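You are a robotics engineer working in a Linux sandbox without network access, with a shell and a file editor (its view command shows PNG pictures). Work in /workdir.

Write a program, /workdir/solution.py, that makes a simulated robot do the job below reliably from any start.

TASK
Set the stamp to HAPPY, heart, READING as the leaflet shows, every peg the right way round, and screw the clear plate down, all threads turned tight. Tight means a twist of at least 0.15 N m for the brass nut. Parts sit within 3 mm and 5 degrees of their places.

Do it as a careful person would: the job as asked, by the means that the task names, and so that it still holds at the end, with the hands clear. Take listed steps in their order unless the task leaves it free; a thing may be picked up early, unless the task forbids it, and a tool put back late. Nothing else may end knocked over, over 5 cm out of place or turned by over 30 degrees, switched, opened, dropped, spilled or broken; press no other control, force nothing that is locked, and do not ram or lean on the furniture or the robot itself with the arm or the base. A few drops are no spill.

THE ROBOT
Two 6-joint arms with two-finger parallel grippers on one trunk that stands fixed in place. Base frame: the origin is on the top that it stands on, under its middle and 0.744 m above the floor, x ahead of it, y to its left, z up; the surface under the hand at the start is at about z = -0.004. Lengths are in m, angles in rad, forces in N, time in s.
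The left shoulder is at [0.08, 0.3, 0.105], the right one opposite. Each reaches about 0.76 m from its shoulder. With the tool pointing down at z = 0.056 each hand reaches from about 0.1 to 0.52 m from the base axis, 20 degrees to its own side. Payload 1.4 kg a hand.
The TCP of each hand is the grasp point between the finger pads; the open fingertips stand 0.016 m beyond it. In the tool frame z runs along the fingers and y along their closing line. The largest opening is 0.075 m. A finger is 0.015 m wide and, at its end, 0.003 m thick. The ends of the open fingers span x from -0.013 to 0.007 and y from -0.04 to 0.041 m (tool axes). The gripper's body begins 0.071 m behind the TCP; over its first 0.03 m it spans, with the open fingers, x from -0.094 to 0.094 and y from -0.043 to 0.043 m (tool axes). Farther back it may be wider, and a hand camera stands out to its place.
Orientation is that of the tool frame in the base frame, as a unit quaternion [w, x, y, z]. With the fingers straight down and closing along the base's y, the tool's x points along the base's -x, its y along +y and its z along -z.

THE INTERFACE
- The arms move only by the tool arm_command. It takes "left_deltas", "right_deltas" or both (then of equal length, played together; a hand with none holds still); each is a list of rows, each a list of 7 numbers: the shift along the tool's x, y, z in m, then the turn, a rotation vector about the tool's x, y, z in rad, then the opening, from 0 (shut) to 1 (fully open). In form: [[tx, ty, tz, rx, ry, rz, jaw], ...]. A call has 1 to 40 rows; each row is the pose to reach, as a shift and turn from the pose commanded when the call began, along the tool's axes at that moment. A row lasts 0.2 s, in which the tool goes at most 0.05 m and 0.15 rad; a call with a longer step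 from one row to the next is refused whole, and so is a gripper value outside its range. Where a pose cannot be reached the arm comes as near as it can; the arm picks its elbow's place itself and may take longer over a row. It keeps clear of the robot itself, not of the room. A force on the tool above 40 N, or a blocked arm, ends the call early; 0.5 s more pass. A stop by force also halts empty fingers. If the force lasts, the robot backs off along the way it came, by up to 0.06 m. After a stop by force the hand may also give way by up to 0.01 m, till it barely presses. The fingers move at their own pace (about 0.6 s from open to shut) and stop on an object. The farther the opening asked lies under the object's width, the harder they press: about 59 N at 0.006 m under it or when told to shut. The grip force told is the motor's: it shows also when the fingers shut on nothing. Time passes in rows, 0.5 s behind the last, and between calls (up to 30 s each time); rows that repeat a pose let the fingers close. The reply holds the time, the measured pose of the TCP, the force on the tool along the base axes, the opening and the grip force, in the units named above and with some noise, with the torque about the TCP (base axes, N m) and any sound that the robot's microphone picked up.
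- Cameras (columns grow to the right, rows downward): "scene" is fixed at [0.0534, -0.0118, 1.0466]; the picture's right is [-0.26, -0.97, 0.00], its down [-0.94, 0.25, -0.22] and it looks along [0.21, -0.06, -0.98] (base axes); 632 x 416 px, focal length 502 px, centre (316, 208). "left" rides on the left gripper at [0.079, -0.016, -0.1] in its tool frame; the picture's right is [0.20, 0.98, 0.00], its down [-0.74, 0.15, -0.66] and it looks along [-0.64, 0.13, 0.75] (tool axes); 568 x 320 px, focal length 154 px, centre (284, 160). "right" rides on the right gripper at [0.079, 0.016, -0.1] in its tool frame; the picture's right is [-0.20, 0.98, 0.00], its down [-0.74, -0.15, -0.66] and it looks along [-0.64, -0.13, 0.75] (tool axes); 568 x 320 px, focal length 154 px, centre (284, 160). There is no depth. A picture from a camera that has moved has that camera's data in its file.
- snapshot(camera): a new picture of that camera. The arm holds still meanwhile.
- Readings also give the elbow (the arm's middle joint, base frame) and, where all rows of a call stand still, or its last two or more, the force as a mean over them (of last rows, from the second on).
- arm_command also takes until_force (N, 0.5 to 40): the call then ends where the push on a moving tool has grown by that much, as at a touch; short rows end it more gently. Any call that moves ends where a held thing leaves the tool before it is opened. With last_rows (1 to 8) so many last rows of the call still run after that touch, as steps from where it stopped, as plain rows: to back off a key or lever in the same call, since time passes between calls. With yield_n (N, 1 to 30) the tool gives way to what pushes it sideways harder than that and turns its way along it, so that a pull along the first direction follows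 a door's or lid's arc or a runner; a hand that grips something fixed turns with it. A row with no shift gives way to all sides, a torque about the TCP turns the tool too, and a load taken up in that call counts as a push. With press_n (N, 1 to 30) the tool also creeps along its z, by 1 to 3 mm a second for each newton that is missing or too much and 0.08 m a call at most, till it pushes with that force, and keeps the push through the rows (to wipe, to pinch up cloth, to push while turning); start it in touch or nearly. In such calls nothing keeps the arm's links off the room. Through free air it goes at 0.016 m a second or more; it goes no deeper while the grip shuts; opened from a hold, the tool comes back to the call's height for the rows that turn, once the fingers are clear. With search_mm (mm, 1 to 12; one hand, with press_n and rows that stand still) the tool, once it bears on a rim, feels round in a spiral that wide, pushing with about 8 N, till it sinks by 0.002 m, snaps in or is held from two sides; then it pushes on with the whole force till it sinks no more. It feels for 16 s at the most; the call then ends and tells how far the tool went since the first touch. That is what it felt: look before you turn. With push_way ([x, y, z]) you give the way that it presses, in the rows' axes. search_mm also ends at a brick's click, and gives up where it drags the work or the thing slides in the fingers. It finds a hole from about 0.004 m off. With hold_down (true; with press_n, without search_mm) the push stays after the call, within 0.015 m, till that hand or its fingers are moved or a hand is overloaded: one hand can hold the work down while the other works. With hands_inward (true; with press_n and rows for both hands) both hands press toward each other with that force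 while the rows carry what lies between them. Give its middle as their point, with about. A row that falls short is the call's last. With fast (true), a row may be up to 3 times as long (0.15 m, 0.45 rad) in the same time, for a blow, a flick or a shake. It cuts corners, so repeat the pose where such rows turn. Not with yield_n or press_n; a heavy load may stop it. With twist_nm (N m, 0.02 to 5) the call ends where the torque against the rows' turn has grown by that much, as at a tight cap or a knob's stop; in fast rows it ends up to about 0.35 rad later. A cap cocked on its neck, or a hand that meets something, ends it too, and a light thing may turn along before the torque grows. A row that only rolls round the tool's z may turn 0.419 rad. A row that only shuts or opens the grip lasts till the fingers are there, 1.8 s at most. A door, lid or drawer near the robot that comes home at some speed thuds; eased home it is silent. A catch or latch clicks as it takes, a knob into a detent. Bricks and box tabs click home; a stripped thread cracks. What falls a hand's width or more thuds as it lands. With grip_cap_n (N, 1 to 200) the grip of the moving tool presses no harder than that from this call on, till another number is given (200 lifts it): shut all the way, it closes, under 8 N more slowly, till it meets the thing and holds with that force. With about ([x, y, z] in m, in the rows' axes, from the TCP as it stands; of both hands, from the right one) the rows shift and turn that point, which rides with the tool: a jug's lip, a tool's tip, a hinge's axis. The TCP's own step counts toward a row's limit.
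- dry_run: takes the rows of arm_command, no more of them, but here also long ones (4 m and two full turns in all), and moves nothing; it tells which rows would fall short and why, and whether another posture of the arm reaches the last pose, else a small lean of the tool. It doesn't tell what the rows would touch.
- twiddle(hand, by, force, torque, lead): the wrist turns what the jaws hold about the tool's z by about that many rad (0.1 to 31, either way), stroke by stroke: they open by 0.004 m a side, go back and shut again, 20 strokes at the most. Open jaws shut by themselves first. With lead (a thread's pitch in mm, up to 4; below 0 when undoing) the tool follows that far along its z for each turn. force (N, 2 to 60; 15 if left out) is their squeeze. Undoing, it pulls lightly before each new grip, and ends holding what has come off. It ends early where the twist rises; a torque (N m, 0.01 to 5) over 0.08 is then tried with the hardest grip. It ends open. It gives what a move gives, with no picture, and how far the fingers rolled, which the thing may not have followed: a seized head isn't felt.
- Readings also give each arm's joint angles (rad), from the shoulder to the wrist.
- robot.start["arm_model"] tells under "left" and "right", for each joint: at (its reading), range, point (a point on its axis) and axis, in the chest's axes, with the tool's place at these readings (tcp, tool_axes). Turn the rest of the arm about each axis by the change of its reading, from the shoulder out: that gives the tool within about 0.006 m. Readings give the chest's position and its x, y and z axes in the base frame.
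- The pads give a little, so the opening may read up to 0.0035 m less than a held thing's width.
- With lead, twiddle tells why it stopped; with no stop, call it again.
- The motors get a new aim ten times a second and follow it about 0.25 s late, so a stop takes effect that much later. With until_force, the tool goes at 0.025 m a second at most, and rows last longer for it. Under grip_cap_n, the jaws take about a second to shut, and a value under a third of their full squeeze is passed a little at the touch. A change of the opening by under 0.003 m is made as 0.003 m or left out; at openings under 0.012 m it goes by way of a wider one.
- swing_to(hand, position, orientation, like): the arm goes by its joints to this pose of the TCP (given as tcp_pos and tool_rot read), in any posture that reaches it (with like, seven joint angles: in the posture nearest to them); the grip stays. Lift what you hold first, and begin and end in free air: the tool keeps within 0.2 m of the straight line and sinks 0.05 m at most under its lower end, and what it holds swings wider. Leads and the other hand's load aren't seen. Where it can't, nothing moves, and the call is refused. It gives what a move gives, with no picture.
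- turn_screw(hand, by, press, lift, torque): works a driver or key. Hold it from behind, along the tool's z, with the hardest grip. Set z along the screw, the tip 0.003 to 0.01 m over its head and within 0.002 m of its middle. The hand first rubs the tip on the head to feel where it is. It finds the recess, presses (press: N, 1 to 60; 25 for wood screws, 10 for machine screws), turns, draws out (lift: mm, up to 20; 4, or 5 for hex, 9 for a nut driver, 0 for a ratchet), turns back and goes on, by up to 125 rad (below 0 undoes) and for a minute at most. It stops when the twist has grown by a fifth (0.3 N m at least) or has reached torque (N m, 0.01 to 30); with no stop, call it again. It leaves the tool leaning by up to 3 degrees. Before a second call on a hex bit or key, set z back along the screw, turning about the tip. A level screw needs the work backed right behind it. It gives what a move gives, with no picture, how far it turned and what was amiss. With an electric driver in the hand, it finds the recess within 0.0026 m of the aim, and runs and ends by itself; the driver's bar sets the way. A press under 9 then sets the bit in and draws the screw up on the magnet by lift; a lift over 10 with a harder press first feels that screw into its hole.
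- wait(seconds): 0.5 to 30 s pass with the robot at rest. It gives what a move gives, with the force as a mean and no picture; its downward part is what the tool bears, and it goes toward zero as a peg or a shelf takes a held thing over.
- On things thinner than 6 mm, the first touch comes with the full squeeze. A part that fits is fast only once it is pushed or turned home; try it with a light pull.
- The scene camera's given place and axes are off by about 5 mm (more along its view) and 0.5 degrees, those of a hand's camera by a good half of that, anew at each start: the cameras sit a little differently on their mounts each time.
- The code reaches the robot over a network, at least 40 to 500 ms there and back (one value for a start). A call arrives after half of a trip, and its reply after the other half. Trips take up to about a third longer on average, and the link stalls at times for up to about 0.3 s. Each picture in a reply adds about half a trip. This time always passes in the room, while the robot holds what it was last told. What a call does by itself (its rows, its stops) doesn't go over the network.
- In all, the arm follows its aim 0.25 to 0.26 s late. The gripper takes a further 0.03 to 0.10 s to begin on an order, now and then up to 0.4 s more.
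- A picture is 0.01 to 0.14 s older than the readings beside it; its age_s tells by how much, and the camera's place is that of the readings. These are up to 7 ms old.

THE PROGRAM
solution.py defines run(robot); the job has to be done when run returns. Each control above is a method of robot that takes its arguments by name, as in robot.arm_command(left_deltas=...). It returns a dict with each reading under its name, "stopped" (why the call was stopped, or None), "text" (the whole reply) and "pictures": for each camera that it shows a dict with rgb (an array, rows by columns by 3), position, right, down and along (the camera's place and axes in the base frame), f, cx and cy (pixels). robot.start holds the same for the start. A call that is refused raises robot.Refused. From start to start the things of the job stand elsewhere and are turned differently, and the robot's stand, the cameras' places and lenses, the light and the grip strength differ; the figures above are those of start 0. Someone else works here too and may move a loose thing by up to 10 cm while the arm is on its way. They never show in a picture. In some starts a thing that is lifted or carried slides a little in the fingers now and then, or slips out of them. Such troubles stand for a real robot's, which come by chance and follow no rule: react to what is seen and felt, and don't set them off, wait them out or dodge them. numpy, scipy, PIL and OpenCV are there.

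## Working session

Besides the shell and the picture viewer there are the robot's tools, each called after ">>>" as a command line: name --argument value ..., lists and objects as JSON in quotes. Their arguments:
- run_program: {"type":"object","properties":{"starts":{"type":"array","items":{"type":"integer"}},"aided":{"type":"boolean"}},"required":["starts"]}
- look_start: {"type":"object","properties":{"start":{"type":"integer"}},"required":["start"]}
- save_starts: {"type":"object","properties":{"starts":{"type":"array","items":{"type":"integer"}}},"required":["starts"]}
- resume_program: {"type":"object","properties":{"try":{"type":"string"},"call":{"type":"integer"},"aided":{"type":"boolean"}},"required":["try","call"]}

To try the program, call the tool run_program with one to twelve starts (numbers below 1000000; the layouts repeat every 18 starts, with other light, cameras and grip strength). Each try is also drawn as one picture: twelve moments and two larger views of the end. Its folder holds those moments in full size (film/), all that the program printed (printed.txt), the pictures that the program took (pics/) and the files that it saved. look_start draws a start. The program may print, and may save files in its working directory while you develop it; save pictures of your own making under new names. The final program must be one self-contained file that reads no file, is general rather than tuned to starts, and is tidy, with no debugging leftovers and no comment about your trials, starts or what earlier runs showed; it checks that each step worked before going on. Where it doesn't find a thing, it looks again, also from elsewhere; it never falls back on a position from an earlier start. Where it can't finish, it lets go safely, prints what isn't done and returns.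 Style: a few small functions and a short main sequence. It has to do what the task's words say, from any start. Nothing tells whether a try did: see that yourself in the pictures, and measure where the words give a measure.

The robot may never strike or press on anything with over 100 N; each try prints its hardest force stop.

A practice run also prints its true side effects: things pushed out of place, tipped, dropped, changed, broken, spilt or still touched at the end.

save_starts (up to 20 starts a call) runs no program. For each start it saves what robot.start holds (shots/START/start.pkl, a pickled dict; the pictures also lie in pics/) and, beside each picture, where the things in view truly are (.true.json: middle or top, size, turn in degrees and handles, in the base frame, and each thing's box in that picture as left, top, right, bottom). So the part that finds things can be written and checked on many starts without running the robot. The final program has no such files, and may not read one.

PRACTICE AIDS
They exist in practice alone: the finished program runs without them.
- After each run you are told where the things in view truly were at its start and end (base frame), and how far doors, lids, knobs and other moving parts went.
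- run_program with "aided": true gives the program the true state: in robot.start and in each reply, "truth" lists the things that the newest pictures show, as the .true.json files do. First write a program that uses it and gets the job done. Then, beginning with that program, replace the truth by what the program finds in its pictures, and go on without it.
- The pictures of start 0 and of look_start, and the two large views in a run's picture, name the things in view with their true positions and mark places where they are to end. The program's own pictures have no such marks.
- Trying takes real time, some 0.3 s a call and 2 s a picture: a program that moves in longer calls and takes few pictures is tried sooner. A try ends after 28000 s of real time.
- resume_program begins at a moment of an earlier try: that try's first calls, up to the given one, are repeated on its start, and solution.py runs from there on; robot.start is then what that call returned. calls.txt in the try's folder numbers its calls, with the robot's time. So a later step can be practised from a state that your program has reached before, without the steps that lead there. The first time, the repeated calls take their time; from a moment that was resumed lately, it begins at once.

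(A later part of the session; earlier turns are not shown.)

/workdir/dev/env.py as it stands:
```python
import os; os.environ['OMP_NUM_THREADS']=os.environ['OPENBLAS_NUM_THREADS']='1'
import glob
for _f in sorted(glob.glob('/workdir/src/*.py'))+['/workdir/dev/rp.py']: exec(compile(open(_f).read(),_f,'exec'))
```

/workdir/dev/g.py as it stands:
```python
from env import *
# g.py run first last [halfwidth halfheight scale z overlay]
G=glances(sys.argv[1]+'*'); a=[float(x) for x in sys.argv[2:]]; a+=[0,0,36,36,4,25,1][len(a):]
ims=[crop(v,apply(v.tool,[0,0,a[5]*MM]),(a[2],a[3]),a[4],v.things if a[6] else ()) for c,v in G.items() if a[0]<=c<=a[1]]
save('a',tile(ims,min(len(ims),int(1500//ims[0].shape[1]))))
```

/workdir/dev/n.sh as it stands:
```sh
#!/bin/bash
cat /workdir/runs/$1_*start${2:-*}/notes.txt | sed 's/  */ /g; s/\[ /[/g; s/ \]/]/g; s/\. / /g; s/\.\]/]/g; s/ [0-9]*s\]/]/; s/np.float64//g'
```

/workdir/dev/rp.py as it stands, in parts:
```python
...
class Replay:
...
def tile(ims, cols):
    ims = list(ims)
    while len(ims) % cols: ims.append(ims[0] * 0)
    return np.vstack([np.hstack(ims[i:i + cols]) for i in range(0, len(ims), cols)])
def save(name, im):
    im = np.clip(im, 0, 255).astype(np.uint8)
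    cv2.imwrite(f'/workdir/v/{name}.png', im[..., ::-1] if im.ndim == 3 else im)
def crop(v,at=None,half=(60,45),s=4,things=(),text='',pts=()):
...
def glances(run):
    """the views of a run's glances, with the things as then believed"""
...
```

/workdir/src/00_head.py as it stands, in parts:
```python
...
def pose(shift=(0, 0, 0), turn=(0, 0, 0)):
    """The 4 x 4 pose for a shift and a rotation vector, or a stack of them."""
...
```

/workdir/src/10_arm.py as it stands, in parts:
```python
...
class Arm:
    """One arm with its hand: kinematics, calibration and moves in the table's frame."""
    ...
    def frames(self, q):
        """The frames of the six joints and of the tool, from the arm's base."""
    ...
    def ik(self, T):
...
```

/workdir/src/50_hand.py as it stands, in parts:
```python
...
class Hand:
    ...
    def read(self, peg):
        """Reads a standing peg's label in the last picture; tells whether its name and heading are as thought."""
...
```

>>> run_program --starts '[1,2,5,6,8,10,11,12]'

```text
start 1: the program ran to its end; ended at 1464 s after 582 calls; force stops 0; side effects: none; picture: runs/017_start1/film.png
truly, at the start (base frame, m): stamp holder middle [0.286, 0.042, 0.025], turned 180.0 degrees; letter a peg middle [0.347, 0.283, 0.02], turned -89.0 degrees; letter a peg middle [0.348, 0.244, 0.02], turned -89.0 degrees; letter d peg middle [0.304, 0.282, 0.02], turned -89.0 degrees; letter e peg middle [0.336, 0.145, 0.002], turned 113.0 degrees; letter g peg middle [0.306, 0.204, 0.02], turned -89.0 degrees; letter h peg middle [0.261, 0.281, 0.02], turned -89.0 degrees; letter i peg middle [0.181, 0.207, 0.014], turned -88.0 degrees; letter n peg middle [0.385, -0.131, 0.014], turned -76.0 degrees; letter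 p peg middle [0.381, -0.298, 0.02], turned -77.0 degrees; letter p peg middle [0.318, -0.178, 0.02], turned -88.0 degrees; letter r peg middle [0.319, -0.217, 0.02], turned -88.0 degrees; letter y peg middle [0.24, -0.255, 0.02], turned -125.0 degrees; heart peg middle [0.224, -0.212, 0.02], turned 25.0 degrees; press plate middle [0.418, 0.31, 0.014], turned -95.0 degrees; brass nut middle [0.238, -0.352, 0.006], turned -119.0 degrees
truly, at the end (base frame, m): stamp holder middle [0.283, 0.043, 0.025], turned 180.0 degrees; letter a peg middle [0.313, 0.026, 0.016], turned 180.0 degrees; letter a peg middle [0.303, 0.061, 0.016], turned 180.0 degrees; letter d peg middle [0.284, 0.061, 0.016], turned 179.0 degrees; letter e peg middle [0.323, 0.061, 0.016], turned 180.0 degrees; letter g peg middle [0.224, 0.061, 0.016], turned 180.0 degrees; letter h peg middle [0.333, 0.025, 0.016], turned -180.0 degrees; letter i peg middle [0.264, 0.061, 0.016], turned 1.0 degrees; letter n peg middle [0.244, 0.061, 0.016], turned 0.0 degrees; letter p peg middle [0.274, 0.026, 0.016], turned -179.0 degrees; letter p peg middle [0.294, 0.026, 0.016], turned 180.0 degrees; letter r peg middle [0.343, 0.061, 0.016], turned -179.0 degrees; letter y peg middle [0.254, 0.026, 0.016], turned 180.0 degrees; heart peg middle [0.235, 0.026, 0.016], turned 180.0 degrees; press plate middle [0.283, 0.043, 0.051], turned 180.0 degrees; brass nut middle [0.238, -0.352, 0.006], turned -119.0 degrees
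Setback: the left arm was stopped: stopped in row 7 (left hand): the held thing left the tool; the commanded pose is now the measured one.

start 2: the program ran to its end; ended at 1838 s after 766 calls; force stops 0; side effects: none; picture: runs/017_start2/film.png
truly, at the start (base frame, m): stamp holder middle [0.368, -0.048, 0.022], turned -174.0 degrees; letter a peg middle [0.321, 0.24, 0.017], turned -77.0 degrees; letter a peg middle [0.329, 0.203, 0.017], turned -77.0 degrees; letter d peg middle [0.28, 0.231, 0.017], turned -77.0 degrees; letter e peg middle [0.289, 0.194, 0.017], turned -77.0 degrees; letter g peg middle [0.306, 0.089, 0.012], turned 167.0 degrees; letter h peg middle [0.181, 0.215, 0.017], turned 49.0 degrees; letter i peg middle [0.161, 0.135, 0.012], turned 170.0 degrees; letter n peg middle [0.4, -0.186, 0.012], turned -173.0 degrees; letter p peg middle [0.503, -0.336, 0.017], turned -44.0 degrees; letter p peg middle [0.356, -0.194, 0.012], turned -16.0 degrees; letter r peg middle [0.385, -0.283, 0.017], turned -79.0 degrees; letter y peg middle [0.306, -0.335, 0.017], turned 63.0 degrees; heart peg middle [0.351, -0.328, 0.017], turned -79.0 degrees; press plate middle [0.234, 0.31, 0.023], turned -172.0 degrees; brass nut middle [0.495, -0.395, 0.004], turned -164.0 degrees
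truly, at the end (base frame, m): stamp holder middle [0.37, -0.049, 0.022], turned -175.0 degrees; letter a peg middle [0.4, -0.063, 0.013], turned -175.0 degrees; letter a peg middle [0.387, -0.03, 0.013], turned -174.0 degrees; letter d peg middle [0.368, -0.032, 0.013], turned -174.0 degrees; letter e peg middle [0.406, -0.028, 0.013], turned -177.0 degrees; letter g peg middle [0.311, -0.037, 0.013], turned -175.0 degrees; letter h peg middle [0.419, -0.062, 0.013], turned 5.0 degrees; letter i peg middle [0.349, -0.033, 0.013], turned -175.0 degrees; letter n peg middle [0.33, -0.035, 0.013], turned -175.0 degrees; letter p peg middle [0.38, -0.065, 0.013], turned -175.0 degrees; letter p peg middle [0.362, -0.067, 0.013], turned -175.0 degrees; letter r peg middle [0.425, -0.027, 0.013], turned -175.0 degrees; letter y peg middle [0.343, -0.069, 0.013], turned -175.0 degrees; heart peg middle [0.324, -0.07, 0.013], turned -174.0 degrees; press plate middle [0.37, -0.049, 0.048], turned 5.0 degrees; brass nut middle [0.496, -0.395, 0.004], turned -164.0 degrees
Setback: the holder is no longer where it was.
Setback: the holder is no longer where it was.

start 5: the program ran to its end; ended at 2464 s after 1028 calls; force stops 0; side effects: stamp lid is still touched; picture: runs/017_start5/film.png
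truly, at the start (base frame, m): stamp holder middle [0.291, -0.028, 0.022], turned -172.0 degrees; letter a peg middle [0.323, 0.229, 0.017], turned -83.0 degrees; letter a peg middle [0.328, 0.192, 0.017], turned -83.0 degrees; letter d peg middle [0.282, 0.224, 0.017], turned -83.0 degrees; letter e peg middle [0.291, 0.089, 0.011], turned -123.0 degrees; letter g peg middle [0.291, 0.149, 0.017], turned -83.0 degrees; letter h peg middle [0.142, 0.197, 0.011], turned -93.0 degrees; letter i peg middle [0.251, 0.093, 0.011], turned -80.0 degrees; letter n peg middle [0.402, -0.206, 0.017], turned 16.0 degrees; letter p peg middle [0.386, -0.312, 0.017], turned -82.0 degrees; letter p peg middle [0.334, -0.244, 0.017], turned -82.0 degrees; letter r peg middle [0.339, -0.281, 0.017], turned -82.0 degrees; heart peg middle [0.236, -0.282, 0.017], turned 56.0 degrees; press plate middle [0.277, 0.3, 0.023], turned 7.0 degrees; brass nut middle [0.266, -0.378, 0.004], turned -136.0 degrees; brass nut middle [0.399, -0.353, 0.004], turned -95.0 degrees
truly, at the end (base frame, m): stamp holder middle [0.291, -0.027, 0.022], turned -171.0 degrees; letter a peg middle [0.307, -0.007, 0.013], turned -171.0 degrees; letter a peg middle [0.322, -0.039, 0.013], turned -171.0 degrees; letter d peg middle [0.288, -0.01, 0.013], turned -171.0 degrees; letter e peg middle [0.326, -0.004, 0.013], turned -169.0 degrees; letter h peg middle [0.34, -0.037, 0.013], turned -171.0 degrees; letter i peg middle [0.27, -0.013, 0.013], turned -171.0 degrees; letter n peg middle [0.251, -0.016, 0.013], turned 11.0 degrees; letter p peg middle [0.303, -0.042, 0.013], turned -170.0 degrees; letter p peg middle [0.284, -0.045, 0.013], turned -171.0 degrees; letter r peg middle [0.345, -0.002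, 0.013], turned -171.0 degrees; letter y peg middle [0.266, -0.048, 0.013], turned -171.0 degrees; heart peg middle [0.247, -0.051, 0.013], turned -171.0 degrees; press plate middle [0.294, -0.03, 0.066], turned -170.0 degrees; brass nut middle [0.266, -0.378, 0.004], turned -136.0 degrees; brass nut middle [0.399, -0.353, 0.004], turned -95.0 degrees
Setback: the N did not go in.
Setback: the holder is no longer where it was.
Setback: the holder is no longer where it was.
Setback: the holder is no longer where it was.
Setback: the holder is no longer where it was.
Setback: the holder is no longer where it was.

start 6: the program ran to its end; ended at 2732 s after 1183 calls; force stops 0; side effects: stamp lid is still touched; picture: runs/017_start6/film.png
truly, at the start (base frame, m): stamp holder middle [0.394, -0.293, 0.026], turned 160.0 degrees; letter a peg middle [0.368, -0.035, 0.02], turned -79.0 degrees; letter a peg middle [0.376, -0.075, 0.02], turned -79.0 degrees; letter d peg middle [0.324, -0.044, 0.02], turned -79.0 degrees; letter e peg middle [0.36, -0.194, 0.002], turned 72.0 degrees; letter g peg middle [0.34, -0.124, 0.02], turned -79.0 degrees; letter h peg middle [0.236, -0.037, 0.02], turned 48.0 degrees; letter i peg middle [0.289, -0.093, 0.02], turned -79.0 degrees; letter n peg middle [0.447, -0.427, 0.002], turned 103.0 degrees; letter p peg middle [0.486, -0.571, 0.02], turned -75.0 degrees; letter p peg middle [0.422, -0.503, 0.02], turned -75.0 degrees; letter r peg middle [0.432, -0.543, 0.02], turned -75.0 degrees; letter y peg middle [0.344, -0.572, 0.02], turned -99.0 degrees; heart peg middle [0.289, -0.587, 0.002], turned 172.0 degrees; press plate middle [0.313, 0.038, 0.027], turned 11.0 degrees; brass nut middle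 [0.538, -0.515, 0.006], turned -122.0 degrees
truly, at the end (base frame, m): stamp holder middle [0.395, -0.294, 0.026], turned 160.0 degrees; letter a peg middle [0.421, -0.283, 0.016], turned 159.0 degrees; letter a peg middle [0.418, -0.321, 0.016], turned 161.0 degrees; letter d peg middle [0.402, -0.277, 0.016], turned 161.0 degrees; letter e peg middle [0.44, -0.29, 0.016], turned 161.0 degrees; letter g peg middle [0.344, -0.256, 0.016], turned 160.0 degrees; letter i peg middle [0.382, -0.27, 0.016], turned 158.0 degrees; letter n peg middle [0.364, -0.263, 0.016], turned 160.0 degrees; letter p peg middle [0.38, -0.308, 0.016], turned 161.0 degrees; letter p peg middle [0.399, -0.314, 0.016], turned 160.0 degrees; letter r peg middle [0.459, -0.297, 0.016], turned 160.0 degrees; letter y peg middle [0.361, -0.301, 0.016], turned 161.0 degrees; heart peg middle [0.342, -0.294, 0.016], turned 160.0 degrees; press plate middle [0.392, -0.293, 0.087], turned 160.0 degrees; brass nut middle [0.537, -0.515, 0.006], turned -122.0 degrees; brass nut middle [0.355, -0.65, 0.006], turned -112.0 degrees
Setback: the holder is no longer where it was.
Setback: the holder is no longer where it was.
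Setback: the holder is no longer where it was.
Setback: the holder is no longer where it was.
Setback: the holder is no longer where it was.
Setback: the holder is no longer where it was.

start 8: the program ran to its end; ended at 2380 s after 1042 calls; force stops 0; side effects: stamp lid is still touched; picture: runs/017_start8/film.png
truly, at the start (base frame, m): stamp holder middle [0.386, 0.05, 0.024], turned -177.0 degrees; letter a peg middle [0.45, 0.249, 0.019], turned -107.0 degrees; letter a peg middle [0.438, 0.21, 0.019], turned -107.0 degrees; letter d peg middle [0.407, 0.262, 0.019], turned -107.0 degrees; letter e peg middle [0.396, 0.223, 0.019], turned -107.0 degrees; letter g peg middle [0.396, 0.118, 0.0], turned 71.0 degrees; letter h peg middle [0.291, 0.291, 0.019], turned -54.0 degrees; letter i peg middle [0.292, 0.247, 0.019], turned -114.0 degrees; letter n peg middle [0.394, -0.189, 0.019], turned -145.0 degrees; letter p peg middle [0.331, -0.281, 0.019], turned -107.0 degrees; letter p peg middle [0.312, -0.191, 0.019], turned -107.0 degrees; letter r peg middle [0.3, -0.23, 0.019], turned -107.0 degrees; letter y peg middle [0.212, -0.072, 0.013], turned 75.0 degrees; heart peg middle [0.215, -0.204, 0.019], turned 118.0 degrees; press plate middle [0.492, 0.35, 0.024], turned -39.0 degrees; brass nut middle [0.327, -0.341, 0.005], turned -10.0 degrees
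truly, at the end (base frame, m): stamp holder middle [0.388, 0.052, 0.024], turned -177.0 degrees; letter a peg middle [0.407, 0.071, 0.015], turned -177.0 degrees; letter a peg middle [0.42, 0.036, 0.015], turned -177.0 degrees; letter d peg middle [0.387, 0.07, 0.015], turned -176.0 degrees; letter e peg middle [0.427, 0.073, 0.015], turned -178.0 degrees; letter g peg middle [0.326, 0.067, 0.015], turned -176.0 degrees; letter h peg middle [0.439, 0.037, 0.015], turned 3.0 degrees; letter i peg middle [0.367, 0.069, 0.015], turned -177.0 degrees; letter n peg middle [0.347, 0.068, 0.015], turned -177.0 degrees; letter p peg middle [0.399, 0.034, 0.015], turned -177.0 degrees; letter p peg middle [0.379, 0.033, 0.015], turned -176.0 degrees; letter r peg middle [0.448, 0.074, 0.015], turned -176.0 degrees; letter y peg middle [0.359, 0.032, 0.015], turned -176.0 degrees; heart peg middle [0.338, 0.031, 0.015], turned -176.0 degrees; press plate middle [0.39, 0.052, 0.088], turned 4.0 degrees; brass nut middle [0.385, -0.334, 0.005], turned 7.0 degrees
Setback: the R did not go in.
Setback: the holder is no longer where it was.
Setback: the holder is no longer where it was.
Setback: the holder is no longer where it was.
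Setback: the holder is no longer where it was.
Setback: the holder is no longer where it was.

start 10: the program ran to its end; ended at 2107 s after 773 calls; force stops 0; side effects: none; picture: runs/017_start10/film.png
truly, at the start (base frame, m): stamp holder middle [0.282, -0.124, 0.025], turned 38.0 degrees; letter a peg middle [0.406, 0.156, 0.02], turned -96.0 degrees; letter a peg middle [0.402, 0.114, 0.02], turned -96.0 degrees; letter d peg middle [0.36, 0.161, 0.02], turned -96.0 degrees; letter e peg middle [0.356, 0.119, 0.02], turned -96.0 degrees; letter g peg middle [0.352, 0.077, 0.02], turned -96.0 degrees; letter h peg middle [0.314, 0.165, 0.02], turned -96.0 degrees; letter i peg middle [0.288, 0.046, 0.02], turned -99.0 degrees; letter n peg middle [0.442, -0.346, 0.02], turned -116.0 degrees; letter p peg middle [0.361, -0.478, 0.02], turned 0.0 degrees; letter p peg middle [0.316, -0.282, 0.02], turned -96.0 degrees; letter r peg middle [0.312, -0.324, 0.02], turned -96.0 degrees; letter y peg middle [0.234, -0.313, 0.02], turned -91.0 degrees; heart peg middle [0.226, -0.365, 0.02], turned -83.0 degrees; press plate middle [0.374, 0.245, 0.026], turned -6.0 degrees; brass nut middle [0.417, -0.455, 0.005], turned -92.0 degrees
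truly, at the end (base frame, m): stamp holder middle [0.281, -0.124, 0.025], turned 38.0 degrees; letter a peg middle [0.276, -0.152, 0.016], turned 38.0 degrees; letter a peg middle [0.245, -0.129, 0.016], turned 38.0 degrees; letter d peg middle [0.293, -0.139, 0.016], turned 40.0 degrees; letter e peg middle [0.26, -0.165, 0.016], turned 38.0 degrees; letter g peg middle [0.342, -0.1, 0.016], turned 38.0 degrees; letter h peg middle [0.228, -0.141, 0.016], turned 37.0 degrees; letter i peg middle [0.309, -0.126, 0.016], turned -142.0 degrees; letter n peg middle [0.326, -0.114, 0.016], turned -142.0 degrees; letter p peg middle [0.261, -0.116, 0.016], turned 38.0 degrees; letter p peg middle [0.278, -0.102, 0.016], turned 38.0 degrees; letter r peg middle [0.243, -0.178, 0.016], turned 38.0 degrees; letter y peg middle [0.295, -0.09, 0.016], turned 38.0 degrees; heart peg middle [0.311, -0.077, 0.016], turned 38.0 degrees; press plate middle [0.281, -0.124, 0.054], turned 38.0 degrees; brass nut middle [0.417, -0.455, 0.005], turned -92.0 degrees
Setback: the holder is no longer where it was.
Setback: the holder is no longer where it was.
Setback: the plate is no longer where it was.

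start 11: the program ran to its end; ended at 2636 s after 1109 calls; force stops 0; side effects: stamp lid is still touched; picture: runs/017_start11/film.png
truly, at the start (base frame, m): stamp holder middle [0.371, 0.048, 0.025], turned -1.0 degrees; letter a peg middle [0.434, 0.303, 0.02], turned -97.0 degrees; letter a peg middle [0.43, 0.265, 0.02], turned -97.0 degrees; letter d peg middle [0.392, 0.309, 0.02], turned -97.0 degrees; letter e peg middle [0.387, 0.27, 0.02], turned -97.0 degrees; letter g peg middle [0.486, 0.283, 0.02], turned 119.0 degrees; letter h peg middle [0.296, 0.301, 0.02], turned -82.0 degrees; letter i peg middle [0.312, 0.346, 0.02], turned -171.0 degrees; letter n peg middle [0.323, -0.064, 0.002], turned -105.0 degrees; letter p peg middle [0.318, -0.271, 0.02], turned 78.0 degrees; letter p peg middle [0.322, -0.154, 0.02], turned -103.0 degrees; letter r peg middle [0.313, -0.192, 0.02], turned -103.0 degrees; letter y peg middle [0.231, -0.137, 0.02], turned -168.0 degrees; heart peg middle [0.234, -0.176, 0.02], turned -149.0 degrees; press plate middle [0.482, 0.435, 0.016], turned -11.0 degrees; brass nut middle [0.199, -0.234, 0.006], turned -22.0 degrees
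truly, at the end (base frame, m): stamp holder middle [0.377, 0.048, 0.025], turned -2.0 degrees; letter a peg middle [0.348, 0.067, 0.016], turned -3.0 degrees; letter a peg middle [0.356, 0.032, 0.016], turned -3.0 degrees; letter d peg middle [0.376, 0.031, 0.016], turned -2.0 degrees; letter e peg middle [0.337, 0.033, 0.016], turned -3.0 degrees; letter g peg middle [0.434, 0.028, 0.016], turned -3.0 degrees; letter h peg middle [0.328, 0.068, 0.016], turned 177.0 degrees; letter i peg middle [0.396, 0.03, 0.016], turned 177.0 degrees; letter n peg middle [0.415, 0.029, 0.016], turned 178.0 degrees; letter p peg middle [0.387, 0.065, 0.016], turned -2.0 degrees; letter p peg middle [0.367, 0.066, 0.016], turned -2.0 degrees; letter r peg middle [0.317, 0.033, 0.016], turned -2.0 degrees; letter y peg middle [0.406, 0.065, 0.016], turned -2.0 degrees; heart peg middle [0.426, 0.064, 0.016], turned -2.0 degrees; press plate middle [0.376, 0.048, 0.084], turned -3.0 degrees; brass nut middle [0.435, -0.22, 0.006], turned -131.0 degrees
Setback: the Y did not go in.
Setback: the holder is no longer where it was.
Setback: the holder is no longer where it was.
Setback: the N did not go in.
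Setback: the plate is no longer where it was.
Setback: the holder is no longer where it was.

start 12: the program ran to its end; ended at 2222 s after 983 calls; force stops 0; side effects: stamp lid is still touched; picture: runs/017_start12/film.png
truly, at the start (base frame, m): stamp holder middle [0.292, 0.098, 0.026], turned -6.0 degrees; letter a peg middle [0.46, 0.318, 0.021], turned -110.0 degrees; letter a peg middle [0.448, 0.283, 0.021], turned -110.0 degrees; letter d peg middle [0.422, 0.332, 0.021], turned -110.0 degrees; letter e peg middle [0.409, 0.297, 0.021], turned -110.0 degrees; letter g peg middle [0.396, 0.262, 0.021], turned -110.0 degrees; letter h peg middle [0.325, 0.367, 0.021], turned 2.0 degrees; letter i peg middle [0.313, 0.29, 0.021], turned -130.0 degrees; letter n peg middle [0.396, -0.104, 0.021], turned -161.0 degrees; letter p peg middle [0.315, -0.23, 0.021], turned -116.0 degrees; letter p peg middle [0.297, -0.112, 0.021], turned -101.0 degrees; letter r peg middle [0.29, -0.149, 0.021], turned -101.0 degrees; letter y peg middle [0.25, -0.141, 0.021], turned -101.0 degrees; heart peg middle [0.182, -0.141, 0.021], turned -151.0 degrees; press plate middle [0.464, 0.46, 0.013], turned 161.0 degrees; brass nut middle [0.331, -0.338, 0.002], turned 4.0 degrees
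truly, at the end (base frame, m): stamp holder middle [0.29, 0.097, 0.026], turned -6.0 degrees; letter a peg middle [0.27, 0.083, 0.017], turned -7.0 degrees; letter a peg middle [0.264, 0.117, 0.017], turned -6.0 degrees; letter d peg middle [0.288, 0.08, 0.017], turned -7.0 degrees; letter e peg middle [0.251, 0.085, 0.017], turned -6.0 degrees; letter g peg middle [0.344, 0.075, 0.017], turned -6.0 degrees; letter h peg middle [0.245, 0.119, 0.017], turned 174.0 degrees; letter i peg middle [0.307, 0.078, 0.017], turned 174.0 degrees; letter n peg middle [0.325, 0.077, 0.017], turned 174.0 degrees; letter p peg middle [0.283, 0.115, 0.017], turned -6.0 degrees; letter p peg middle [0.301, 0.113, 0.017], turned -6.0 degrees; letter r peg middle [0.233, 0.087, 0.017], turned -6.0 degrees; press plate middle [0.289, 0.1, 0.06], turned 175.0 degrees; tea towel middle [0.199, -0.518, 0.013], its own corners [[0.076, -0.532, -0.003], [0.173, -0.505, -0.003], [0.261, -0.596, -0.003], [0.197, -0.411, -0.004]], 24% lying open; letter k peg middle [0.358, 0.276, 0.021], turned -110.0 degrees; letter u peg middle [0.257, -0.104, 0.021], turned -101.0 degrees
Setback: the holder is no longer where it was.
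Setback: the holder is no longer where it was.
Setback: the holder is no longer where it was.
Setback: the holder is no longer where it was.
Setback: the holder is no longer where it was.
Setback: the holder is no longer where it was.
```

```bash
cd /workdir; dev/n.sh 017 | grep FEEL | sed 's/^[^ ]* FEEL//; s/-\?[0-9][0-9.]*/#/g' | sort | uniq -c | sort -rn | cut -c1-330; dev/n.sh 017 | grep PECK | awk '{k=$3; if($4>0)c[$4]++; else c[0]++} END{for(i in c)print i,c[i]/2}'; dev/n.sh 017 5 | grep "PECK N" | uniq | head -10;  dev/n.sh 017 8 | grep "PECK R" | uniq | head -4; dev/n.sh 017 11 | grep "PECK Y" | uniq | head -4
```

```text
     39  None ['the right tool went since the first touch: [#, #, #]']
     34  None ['the left tool went since the first touch: [#, #, #]']
      2  stopped in row # (left hand): it sank and bears again, or is held from two sides; the commanded pose is now the measured one ['the left tool went since the first touch: [#, #, #]', 'stopped in row # (left hand): it sank and bears again, or is held from two sides; the commanded pose is now the measured one']
0 114
1 47
2 12
3 3
4 2
[407] PECK N 0 [2 0.8] -0.5 [0.5 -0.1 0.3] [0.1, -0.6, 2.3]
[409] PECK N 0 [2.3 1.6] -0.3 [1.9 0.2 -1.1] [1.2, -0.6, 11.0]
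[530] PECK N 0 [3.8 1.1] -0.3 [0.7 -0.8 -0] [0.0, 0.0, 2.1]
[532] PECK N 0 [5 1.9] -0.3 [2.3 -2.2 -0.5] [0.7, 0.8, 8.7]
[537] PECK N 1 [0.9 0.2] -5.8 [0 -0 -0.3] [0.1, 1.8, 1.2]
[327] PECK R 2 [-1.6 -2.4] 2.4 [-0.5 0.7 0.1] [-1.4, -2.9, -0.4]
[329] PECK R 2 [-6.7 -6] -0.4 [-6.5 8.3 -1] [-0.2, 0.1, 11.5]
[454] PECK R 4 [0.3 -1.9] -1.5 [0.1 0.2 0.4] [-2.3, 1.0, -0.5]
[456] PECK R 4 [-1 1.7] -19.2 [3.3 1.8 -0.7] [0.5, -0.4, 9.3]
[282] PECK Y 0 [1.7 -2.8] 0.9 [-0.3 -0.6 0.2] [-0.1, -0.5, 2.1]
[284] PECK Y 0 [3.1 -3.9] 0.9 [-1.1 -3 -0.2] [0.4, 0.0, 8.5]
[289] PECK Y 1 [1.4 -0.9] 0.5 [-0.3 -0.7 0.1] [-1.7, 1.0, 0.6]
[291] PECK Y 1 [2.8 -1.8] 0.3 [-0.8 -3.3 -0.2] [0.0, 0.0, 9.4]
```

```bash
cd /workdir && for s in 1 2 5 6 8 10 11 12; do echo $s $(dev/n.sh 017 $s | grep "MARK p" | tr -d '\n' | sed 's/MARK//g'); done; dev/n.sh 017 12 | awk '/MARK pegs/{n++} n==1' | head -24 | cut -c1-110
```

```text
1 [470] pegs[564] pegs[582] plate
2 [517] pegs[642] pegs[748] pegs[766] plate
5 [567] pegs[676] pegs[785] pegs[897] pegs[1011] pegs
6 [598] pegs[703] pegs[811] pegs[957] pegs[1066] pegs[1171] pegs
8 [600] pegs[706] pegs[813] pegs[921] pegs[1032] pegs
10 [448] pegs[554] pegs[664] pegs[753] pegs[773] plate
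11 [1009] pegs[1099] pegs
12 [640] pegs[749] pegs[856] pegs[966] pegs
[640] MARK pegs
[640] plan plate left cost 0.69 tilt -25.0 True
[644] miss [-1.3 0.4 -2.3 -3 3.6 6.5] slop [0.2 -0.7 -0.7 -1.8 1.7 -1.1]
[644] see plate 0.69 [-0 -0 0]
[646] miss [-1 0.4 0.8 -0.2 2.1 -5.1] slop [-0.1 0 -0.9 -2.2 1.9 -1]
[646] see plate 0.69 [-0 0 0]
[647] grip 0.0126 0.011794069296751026 39.0
[651] miss [-1 -0.5 -2.6 13.4 7.9 10.3] slop [-0.4 -4 -0.8 8.2 -0.3 8.3]
[651] held 0.58 [0.1 -1 0.1] [0 -5 -1] 0.0125
[651] see holder 0.0 [0 0.2 -0]
[651] see holder 0.0 [-0.1 0 -0]
[651] SETBACK the holder is no longer where it was
[654] miss [-1.4 2.3 -3.7 10.4 12.6 -5.1] slop [0 0.4 -0.3 -1.5 3.3 -3.2]
[654] held 0.63 [0.7 -1 0.1] [0 -1 2] 0.0125
[656] miss [0.4 0.2 -0.3 -5.5 -1.5 2.2] slop [-0.3 0.5 -0.4 -2.8 1.9 -3.4]
[656] held 0.62 [0.6 -1 0] [0 -5 3] 0.0125
[658] miss [-0.1 0.6 0.7 -1.3 0 1.8] slop [-0.1 0.5 -0.7 -3.6 3 -3.5]
[658] held 0.62 [0.6 -1 -0] [1 -4 3] 0.0125
[661] miss [0.4 -0.9 2.2 -5.4 -2.7 0.9] slop [0.3 0.4 0.4 -2.6 3.4 -3.9]
[661] see plate 0.7 [0.1 0.4 -0]
[749] rejected peg 0.32 [0.3756 0.2649 0.0437]
[749] rejected plate 0.57 [0.2854 0.1095 0.0404]
[749] rejected nut 0.61 [0.506 -0.1542 0.0125]
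[749] rejected peg 0.4 [0.338 0.4242 0.025]
```

```bash
cd /workdir && dev/n.sh 017 5 | awk -F'[][]' '$2>=400 && $2<=420' | grep -v "see\|FEEL" | sed 's/slop.*//' | uniq; grep -A1 "^40[78] " runs/017_start5/calls.txt | head -3; dev/n.sh 017 8 | awk -F'[][]' '$2>=317 && $2<=328' | grep "miss" | sed 's/slop.*//' | uniq; cd dev; python3 d1.py 017_start[58] 2>&1 | grep _start; python3 g.py 017_start1 570 582 125 80 3 -10 0
```

```text
[403] miss [5.8 -4.7 -7.7 -13 -1.2 -15.7] 
[403] held 0.88 [-0 -0.2 0] [-0 0 -0] 0.0158
[405] miss [-0.2 -1.2 -2.3 -3.1 5.2 4] 
[405] held 0.91 [-0 -0.1 -0] [0 -0 -1] 0.0158
[407] miss [-0 0.1 5.5 9 -0.8 5] 
[407] held 0.9 [-0 -0.2 -0] [0 -0 -1] 0.0158
[407] PECK N 0 [2 0.8] -0.5 [0.5 -0.1 0.3] [0.1, -0.6, 2.3]
[409] miss [0.5 0 5.7 32.9 11 -18.5] 
[409] held 0.9 [-0 -0.2 -0] [1 -2 -0] 0.0158
[409] PECK N 0 [2.3 1.6] -0.3 [1.9 0.2 -1.1] [1.2, -0.6, 11.0]
[412] miss [-7 3.9 5.9 7.6 2.4 15] 
[412] held 0.9 [-0.1 -0.2 -0] [0 -1 -1] 0.0158
[414] miss [-6.1 4.6 6.5 11.1 -0.6 13.3] 
[414] held 0.9 [-0 -0.2 0] [0 -0 -2] 0.0158
[416] miss [-6.3 4.6 6.9 11.7 -0.9 15.4] 
[416] held 0.89 [-0 -0.3 -0.1] [-0 -0 -1] 0.0158
[418] miss [-7 4.6 7.4 10.6 -1.3 14.1] 
[418] held 0.9 [-0 -0.3 -0] [-0 -1 -1] 0.0158
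[418] SETBACK the N did not go in
407 1096.0 s snapshot
408 1113.5 s arm_command
409 1113.7 s snapshot
[319] miss [0.4 -2.7 -7 -9.8 10.9 -0.6] 
[321] miss [-2 1.6 3.2 7 -3.9 2.8] 
[323] miss [-0.5 1.7 4.6 5.9 -5.5 -0.2] 
[325] miss [-0.1 -0.4 -1.5 -3.1 1.6 4.4] 
[327] miss [1.1 2.2 8.3 9.6 -12.3 1.9] 
7_start5 l 37 [-0.3  0.5  0.2  0.2  1.6  2.1] [ 0.3 -2.7 -3.3  1.7 -4.9  0.7] [1.3 2.2 3.8 3.1 1.4 1. ]
7_start5 r 26 [ 5.8  0.4 -0.1 -1.   3.1  0.4] [ 5.8 -4.2 -0.7  0.4 -4.4  0.4] [8.2 3.4 3.2 3.6 4.9 1.5]
7_start8 l 45 [ 1.4  0.9 -1.8 -0.6 -1.4 -1.1] [-1.4 -2.4  0.8 -1.9 -1.4 -1.6] [1.3 2.8 5.9 4.3 1.7 2.2]
7_start8 r 20 [ 0.  -0.9 -1.3 -0.6  0.9 -0. ] [ 0.  -2.9 -1.1 -0.4 -0.9 -0.4] [1.8 3.1 6.1 4.6 2.  1.6]
```

View /workdir/v/a.png

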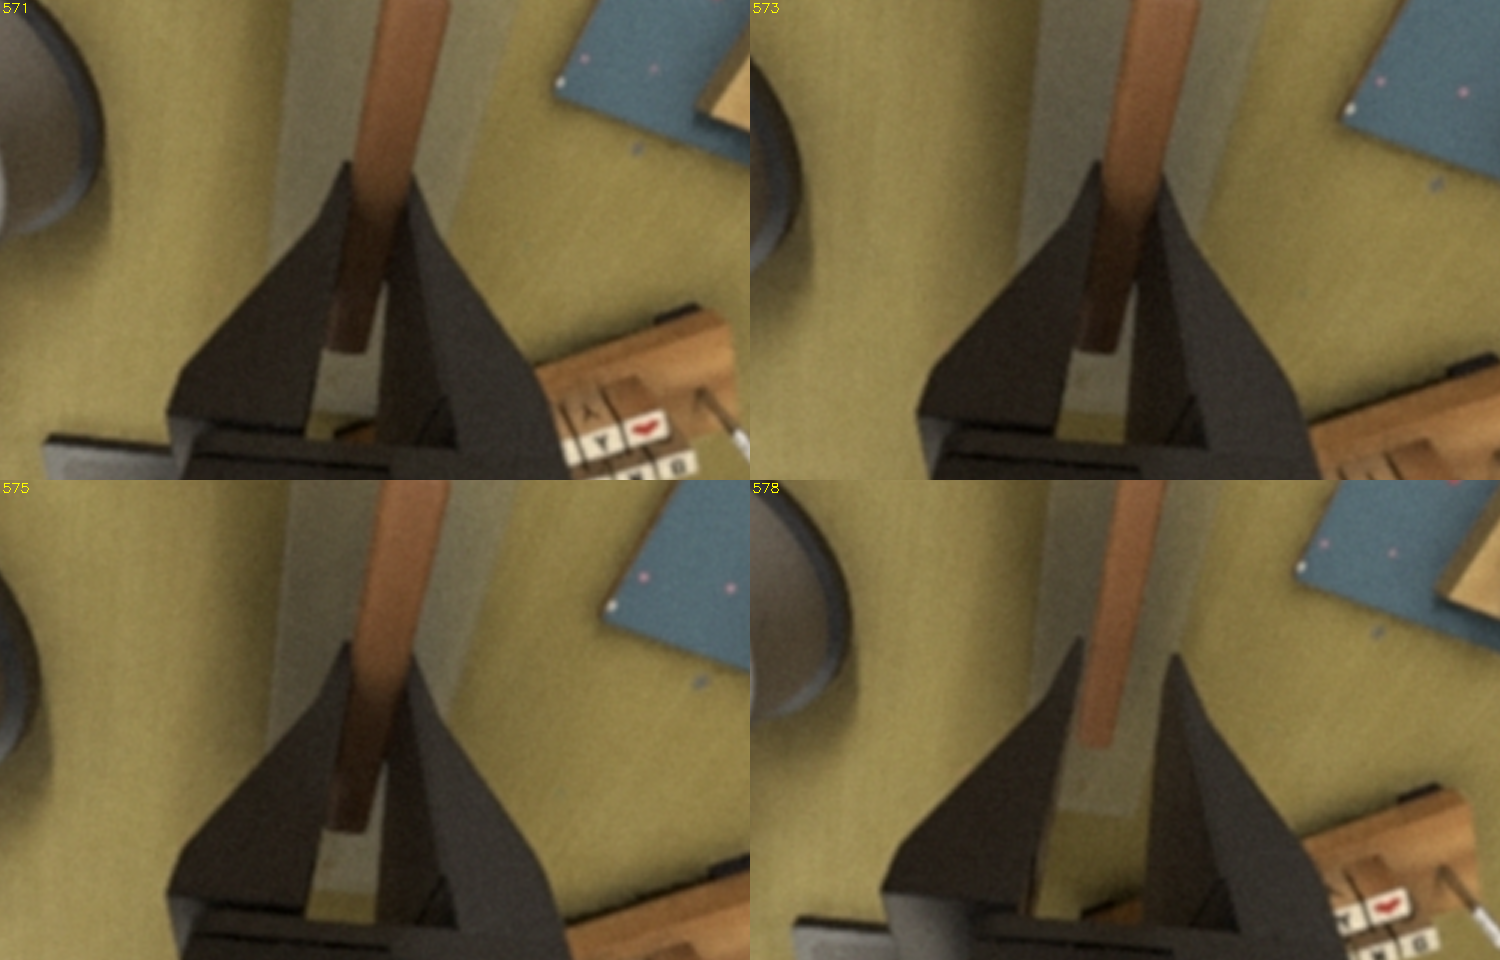

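```bash
cd /workdir && cat > dev/d4.py <<'EOF'
from env import *
R=Replay(sys.argv[1]); arms={s:Arm(R,s) for s in ('left','right')}; out=''; big=0
for i,(n,kw,r) in enumerate(R.log[:int(sys.argv[2])]):
    side=kw.get('hand') or kw.get('camera') or ('left' if 'left_deltas' in kw else 'right'); a=arms[side]
    if n=='swing_to':
        w,*xyz=kw['orientation']; a.order=a.ik(inv(a.base)@pose(kw['position'],Rotation.from_quat([*xyz,w]).as_rotvec())); out+=f' {i}{side[0]}:SYNC'
    elif n=='arm_command':
        rows=np.array(kw[side+'_deltas']); Q=np.vstack([a.order,a.ik(a.frames(a.order)[-1]@pose(rows[:,:3],rows[:,3:6]))]); a.order=Q[-1]
        ex=len(Q)>11 and norm(Q[-1]-Q[-2])>1e-3
        if ex and big: out+=f" {i}{side[0]}:"+','.join('%d'%round(x) for x in 1000*(r[side+'_tcp_pos']-(a.base@a.frames(a.order)[-1])[:3,3]))
        big=not ex and len(rows)>5
print(out)
EOF
cd dev; python3 d4.py 017_start5 420; python3 d4.py 016_start12 420; python3 d4.py 017_start8 330
```

```text
 0l:SYNC 2r:SYNC 28l:6,-1,-1 50r:0,-2,3 55r:1,2,-1 125l:0,0,0 145r:-1,0,-1 152r:0,-1,-1 160r:SYNC 171l:0,0,-1 178l:-1,1,-2 186l:SYNC 198r:0,0,-1 205r:-1,-1,-2 216r:0,0,-1 223r:0,-1,-2 231r:SYNC 241r:1,0,0 250r:-1,0,-2 261r:0,0,-1 268r:0,0,-1 279r:0,0,0 286r:0,0,-2 294r:SYNC 301r:SYNC 308l:0,1,-1 315l:0,1,-1 323l:SYNC 333l:0,0,-1 340l:0,0,-1 348l:SYNC 354l:0,-1,0 363l:0,1,-2 374l:0,1,-1 381l:0,0,-2 394r:4,-6,-7 401r:6,-5,-7 409r:SYNC
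 0l:SYNC 2r:SYNC 119r:3,0,-3 122l:-1,0,-1 130l:-1,0,-1 141l:0,-1,-1 148l:0,0,-2 163l:-1,0,0 174l:0,0,-1
 0l:SYNC 2r:SYNC 26l:1,2,3 29l:3,-3,-1 55r:0,-1,-1 124l:0,0,-1 131l:1,0,-1 143l:1,0,0 165l:0,-1,0 172l:0,2,-1 180l:SYNC 190l:0,0,0 197l:-1,1,0 209r:0,-1,-1 218r:0,0,-2 226r:SYNC 235r:SYNC 245r:-1,1,-1 252r:-1,-3,-3 260r:SYNC 271l:-1,0,-2 278l:-1,0,-4 292r:0,0,-1 299r:0,0,0 310r:-2,1,-1 317r:0,-2,-7 329r:SYNC
```

```bash
cd /workdir && sed -i "s/glances(sys.argv\[1\]+'\*')/glances(sys.argv[1].replace(':','_start'))/" dev/g.py; dev/n.sh 017 5 | grep FEEL | cut -c1-30 | tail -5; dev/n.sh 017 8 | grep "plan R";  dev/n.sh 017 11 | awk -F'[][]' '$2>=268 && $2<=305' | grep "plan\|held\|grip\|PECK" | uniq | head -12; cd dev; python3 g.py 017:8 319 327 50 45 3 10 0; cp ../v/a.png /tmp/1.png; python3 g.py 017:11 272 282 30 27 5 15 1; python3 -c "
import cv2,numpy as np
a,b=cv2.imread('/tmp/1.png'),cv2.imread('../v/a.png'); w=max(a.shape[1],b.shape[1]); cv2.imwrite('../v/a.png',np.vstack([np.pad(x,((0,0),(0,w-x.shape[1]),(0,0))) for x in (a,b)]))"
```

```text
[347] FEEL stopped in row 3 (l
[408] FEEL None ['the right to
[531] FEEL None ['the right to
[557] FEEL None ['the left too
[1027] FEEL None ['the left to
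[309] plan R right cost 1.23 tilt -30.0 True
[430] plan R left cost 1.32 tilt -15.0 True
[274] grip 0.0163 0.017092503710744174 36.1
[278] held 0.81 [-0.3 -0.3 0.1] [1 7 -2] 0.0163
[280] held 0.81 [-0.2 -0.1 0.1] [1 9 -0] 0.0163
[282] held 0.83 [-0.1 -0.1 0.1] [-0 8 -0] 0.0163
[282] PECK Y 0 [1.7 -2.8] 0.9 [-0.3 -0.6 0.2] [-0.1, -0.5, 2.1]
[284] held 0.87 [-0.1 -0.1 0.1] [1 7 0] 0.0163
[284] PECK Y 0 [3.1 -3.9] 0.9 [-1.1 -3 -0.2] [0.4, 0.0, 8.5]
[287] held 0.83 [-0.2 -0.2 0.1] [0 9 -1] 0.0163
[289] held 0.84 [-0.2 -0.1 0.1] [-1 8 -1] 0.0163
[289] PECK Y 1 [1.4 -0.9] 0.5 [-0.3 -0.7 0.1] [-1.7, 1.0, 0.6]
[291] held 0.86 [-0.1 -0.1 0.1] [0 6 2] 0.0163
[291] PECK Y 1 [2.8 -1.8] 0.3 [-0.8 -3.3 -0.2] [0.0, 0.0, 9.4]
```

View /workdir/v/a.png

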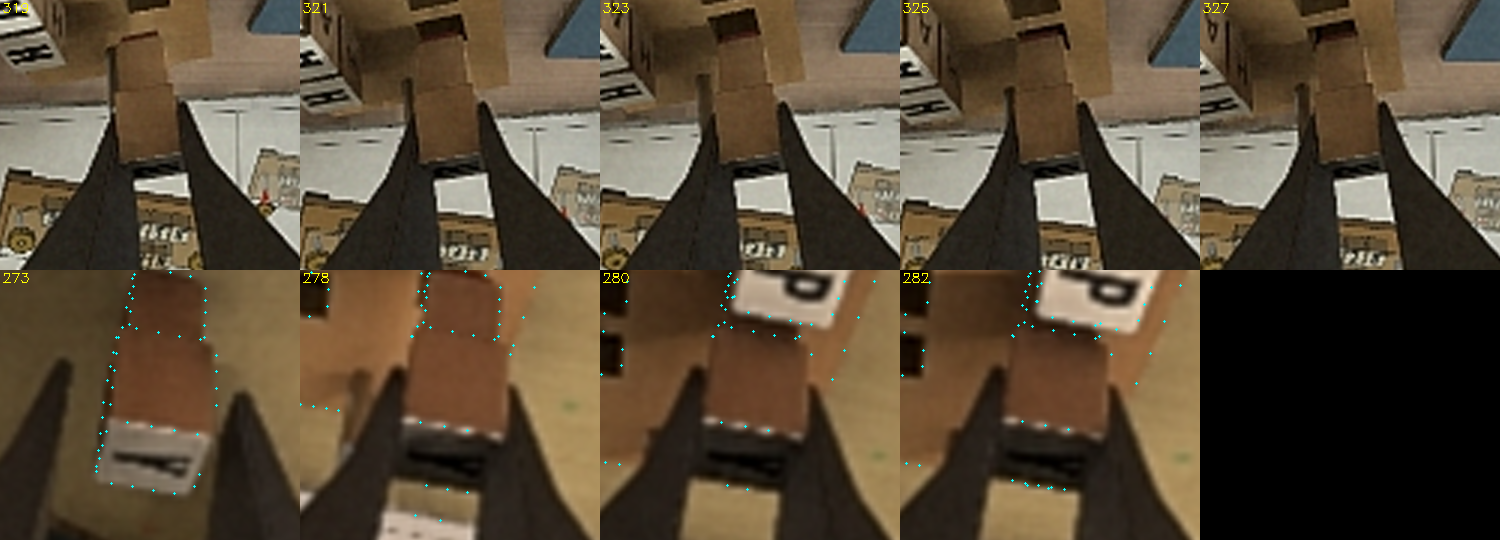

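```bash
cd /workdir && dev/n.sh 017 | grep "PECK\|FEEL" | python3 -c "
import sys,re,numpy as np
L=sys.stdin.read().split('\n'); num=lambda l:[float(x) for x in re.findall(r'-?\d+\.?\d*',l.split('PECK')[1].split(None,1)[1])]
R=[(np.hypot(*num(L[i-1])[1:3]),num(L[i-1])[3],num(L[i+1])[3]) for i,l in enumerate(L) if 'FEEL' in l and 'plate' not in L[i-1]]
R=np.array(R)
for a,b in (0,1.2),(1.2,2),(2,3),(3,9):
    m=(R[:,0]>=a)&(R[:,0]<b); print(a,b,m.sum(),(R[m,2]<-3.5).sum())
P=np.array([num(l)[:4] for i,l in enumerate(L) if 'PECK' in l and 'plate' not in l and 'FEEL' not in L[i-1] and L[i-1]!=l])
for k in range(3): m=P[:,0]==k; print('attempt',k,m.sum(),(P[m,3]<-3.5).sum(), 'in at',P[m&(P[:,3]<-3.5),1:3].std(0).round(2))
"; dev/n.sh 017 | grep "PECK plate" | uniq; cd dev;  python3 g.py 017:10 763 773 125 80 3 -10 0; python3 - <<'EOF'
from env import *
ims=[]
for run,cs in ('017_start10',(765,767,769)),('017_start5',(1022,1024,1026,1028)):
    G=glances(run)
    ims+=[crop(G[c],(290,105),(75,105),3.3,G[c].things if c==cs[0] else ()) for c in cs if c in G][:2]
save('a',tile(ims[:3],3))
EOF
```

```text
0 1.2 1 1
1.2 2 16 4
2 3 37 2
3 9 19 0
attempt 0 107 51 in at [0.84 0.46]
attempt 1 47 37 in at [0.75 0.39]
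attempt 2 12 8 in at [1.04 0.36]
[578] PECK plate 0 [-0.8 -0.5] -6.3 [0 0.2 -0.1] [-0.3, -0.8, -1.6]
[769] PECK plate 0 [0.6 0.3] -5.9 [0.1 0.1 -0.1] [-0.6, -0.8, -2.4]
[981] PECK plate 0 [-0.4 -1.4] 0.1 [0.8 0.4 -0.2] [0.0, -0.1, 2.3]
[983] PECK plate 0 [4.7 -0.7] -8.0 [1 0.2 -0.1] [0.8, 0.0, 0.7]
[762] PECK plate 0 [1.1 -1] -5.1 [-0.2 -0 0] [-0.4, -0.6, -0.8]
[800] PECK plate 0 [-0.8 0.4] -5.2 [-0.1 0.1 -0.2] [0.2, 1.3, -1.3]
[914] PECK plate 0 [-0.2 -0.6] -5.8 [0 0.1 0.1] [-0.5, 2.7, -0.1]
[1026] PECK plate 0 [2.9 -0.6] -0.9 [-0.5 -0.4 0.6] [1.0, -1.2, 0.3]
[1028] PECK plate 0 [6.4 -4.7] 0.2 [-2.9 -4.9 0.2] [-0.3, -0.8, 9.8]
```

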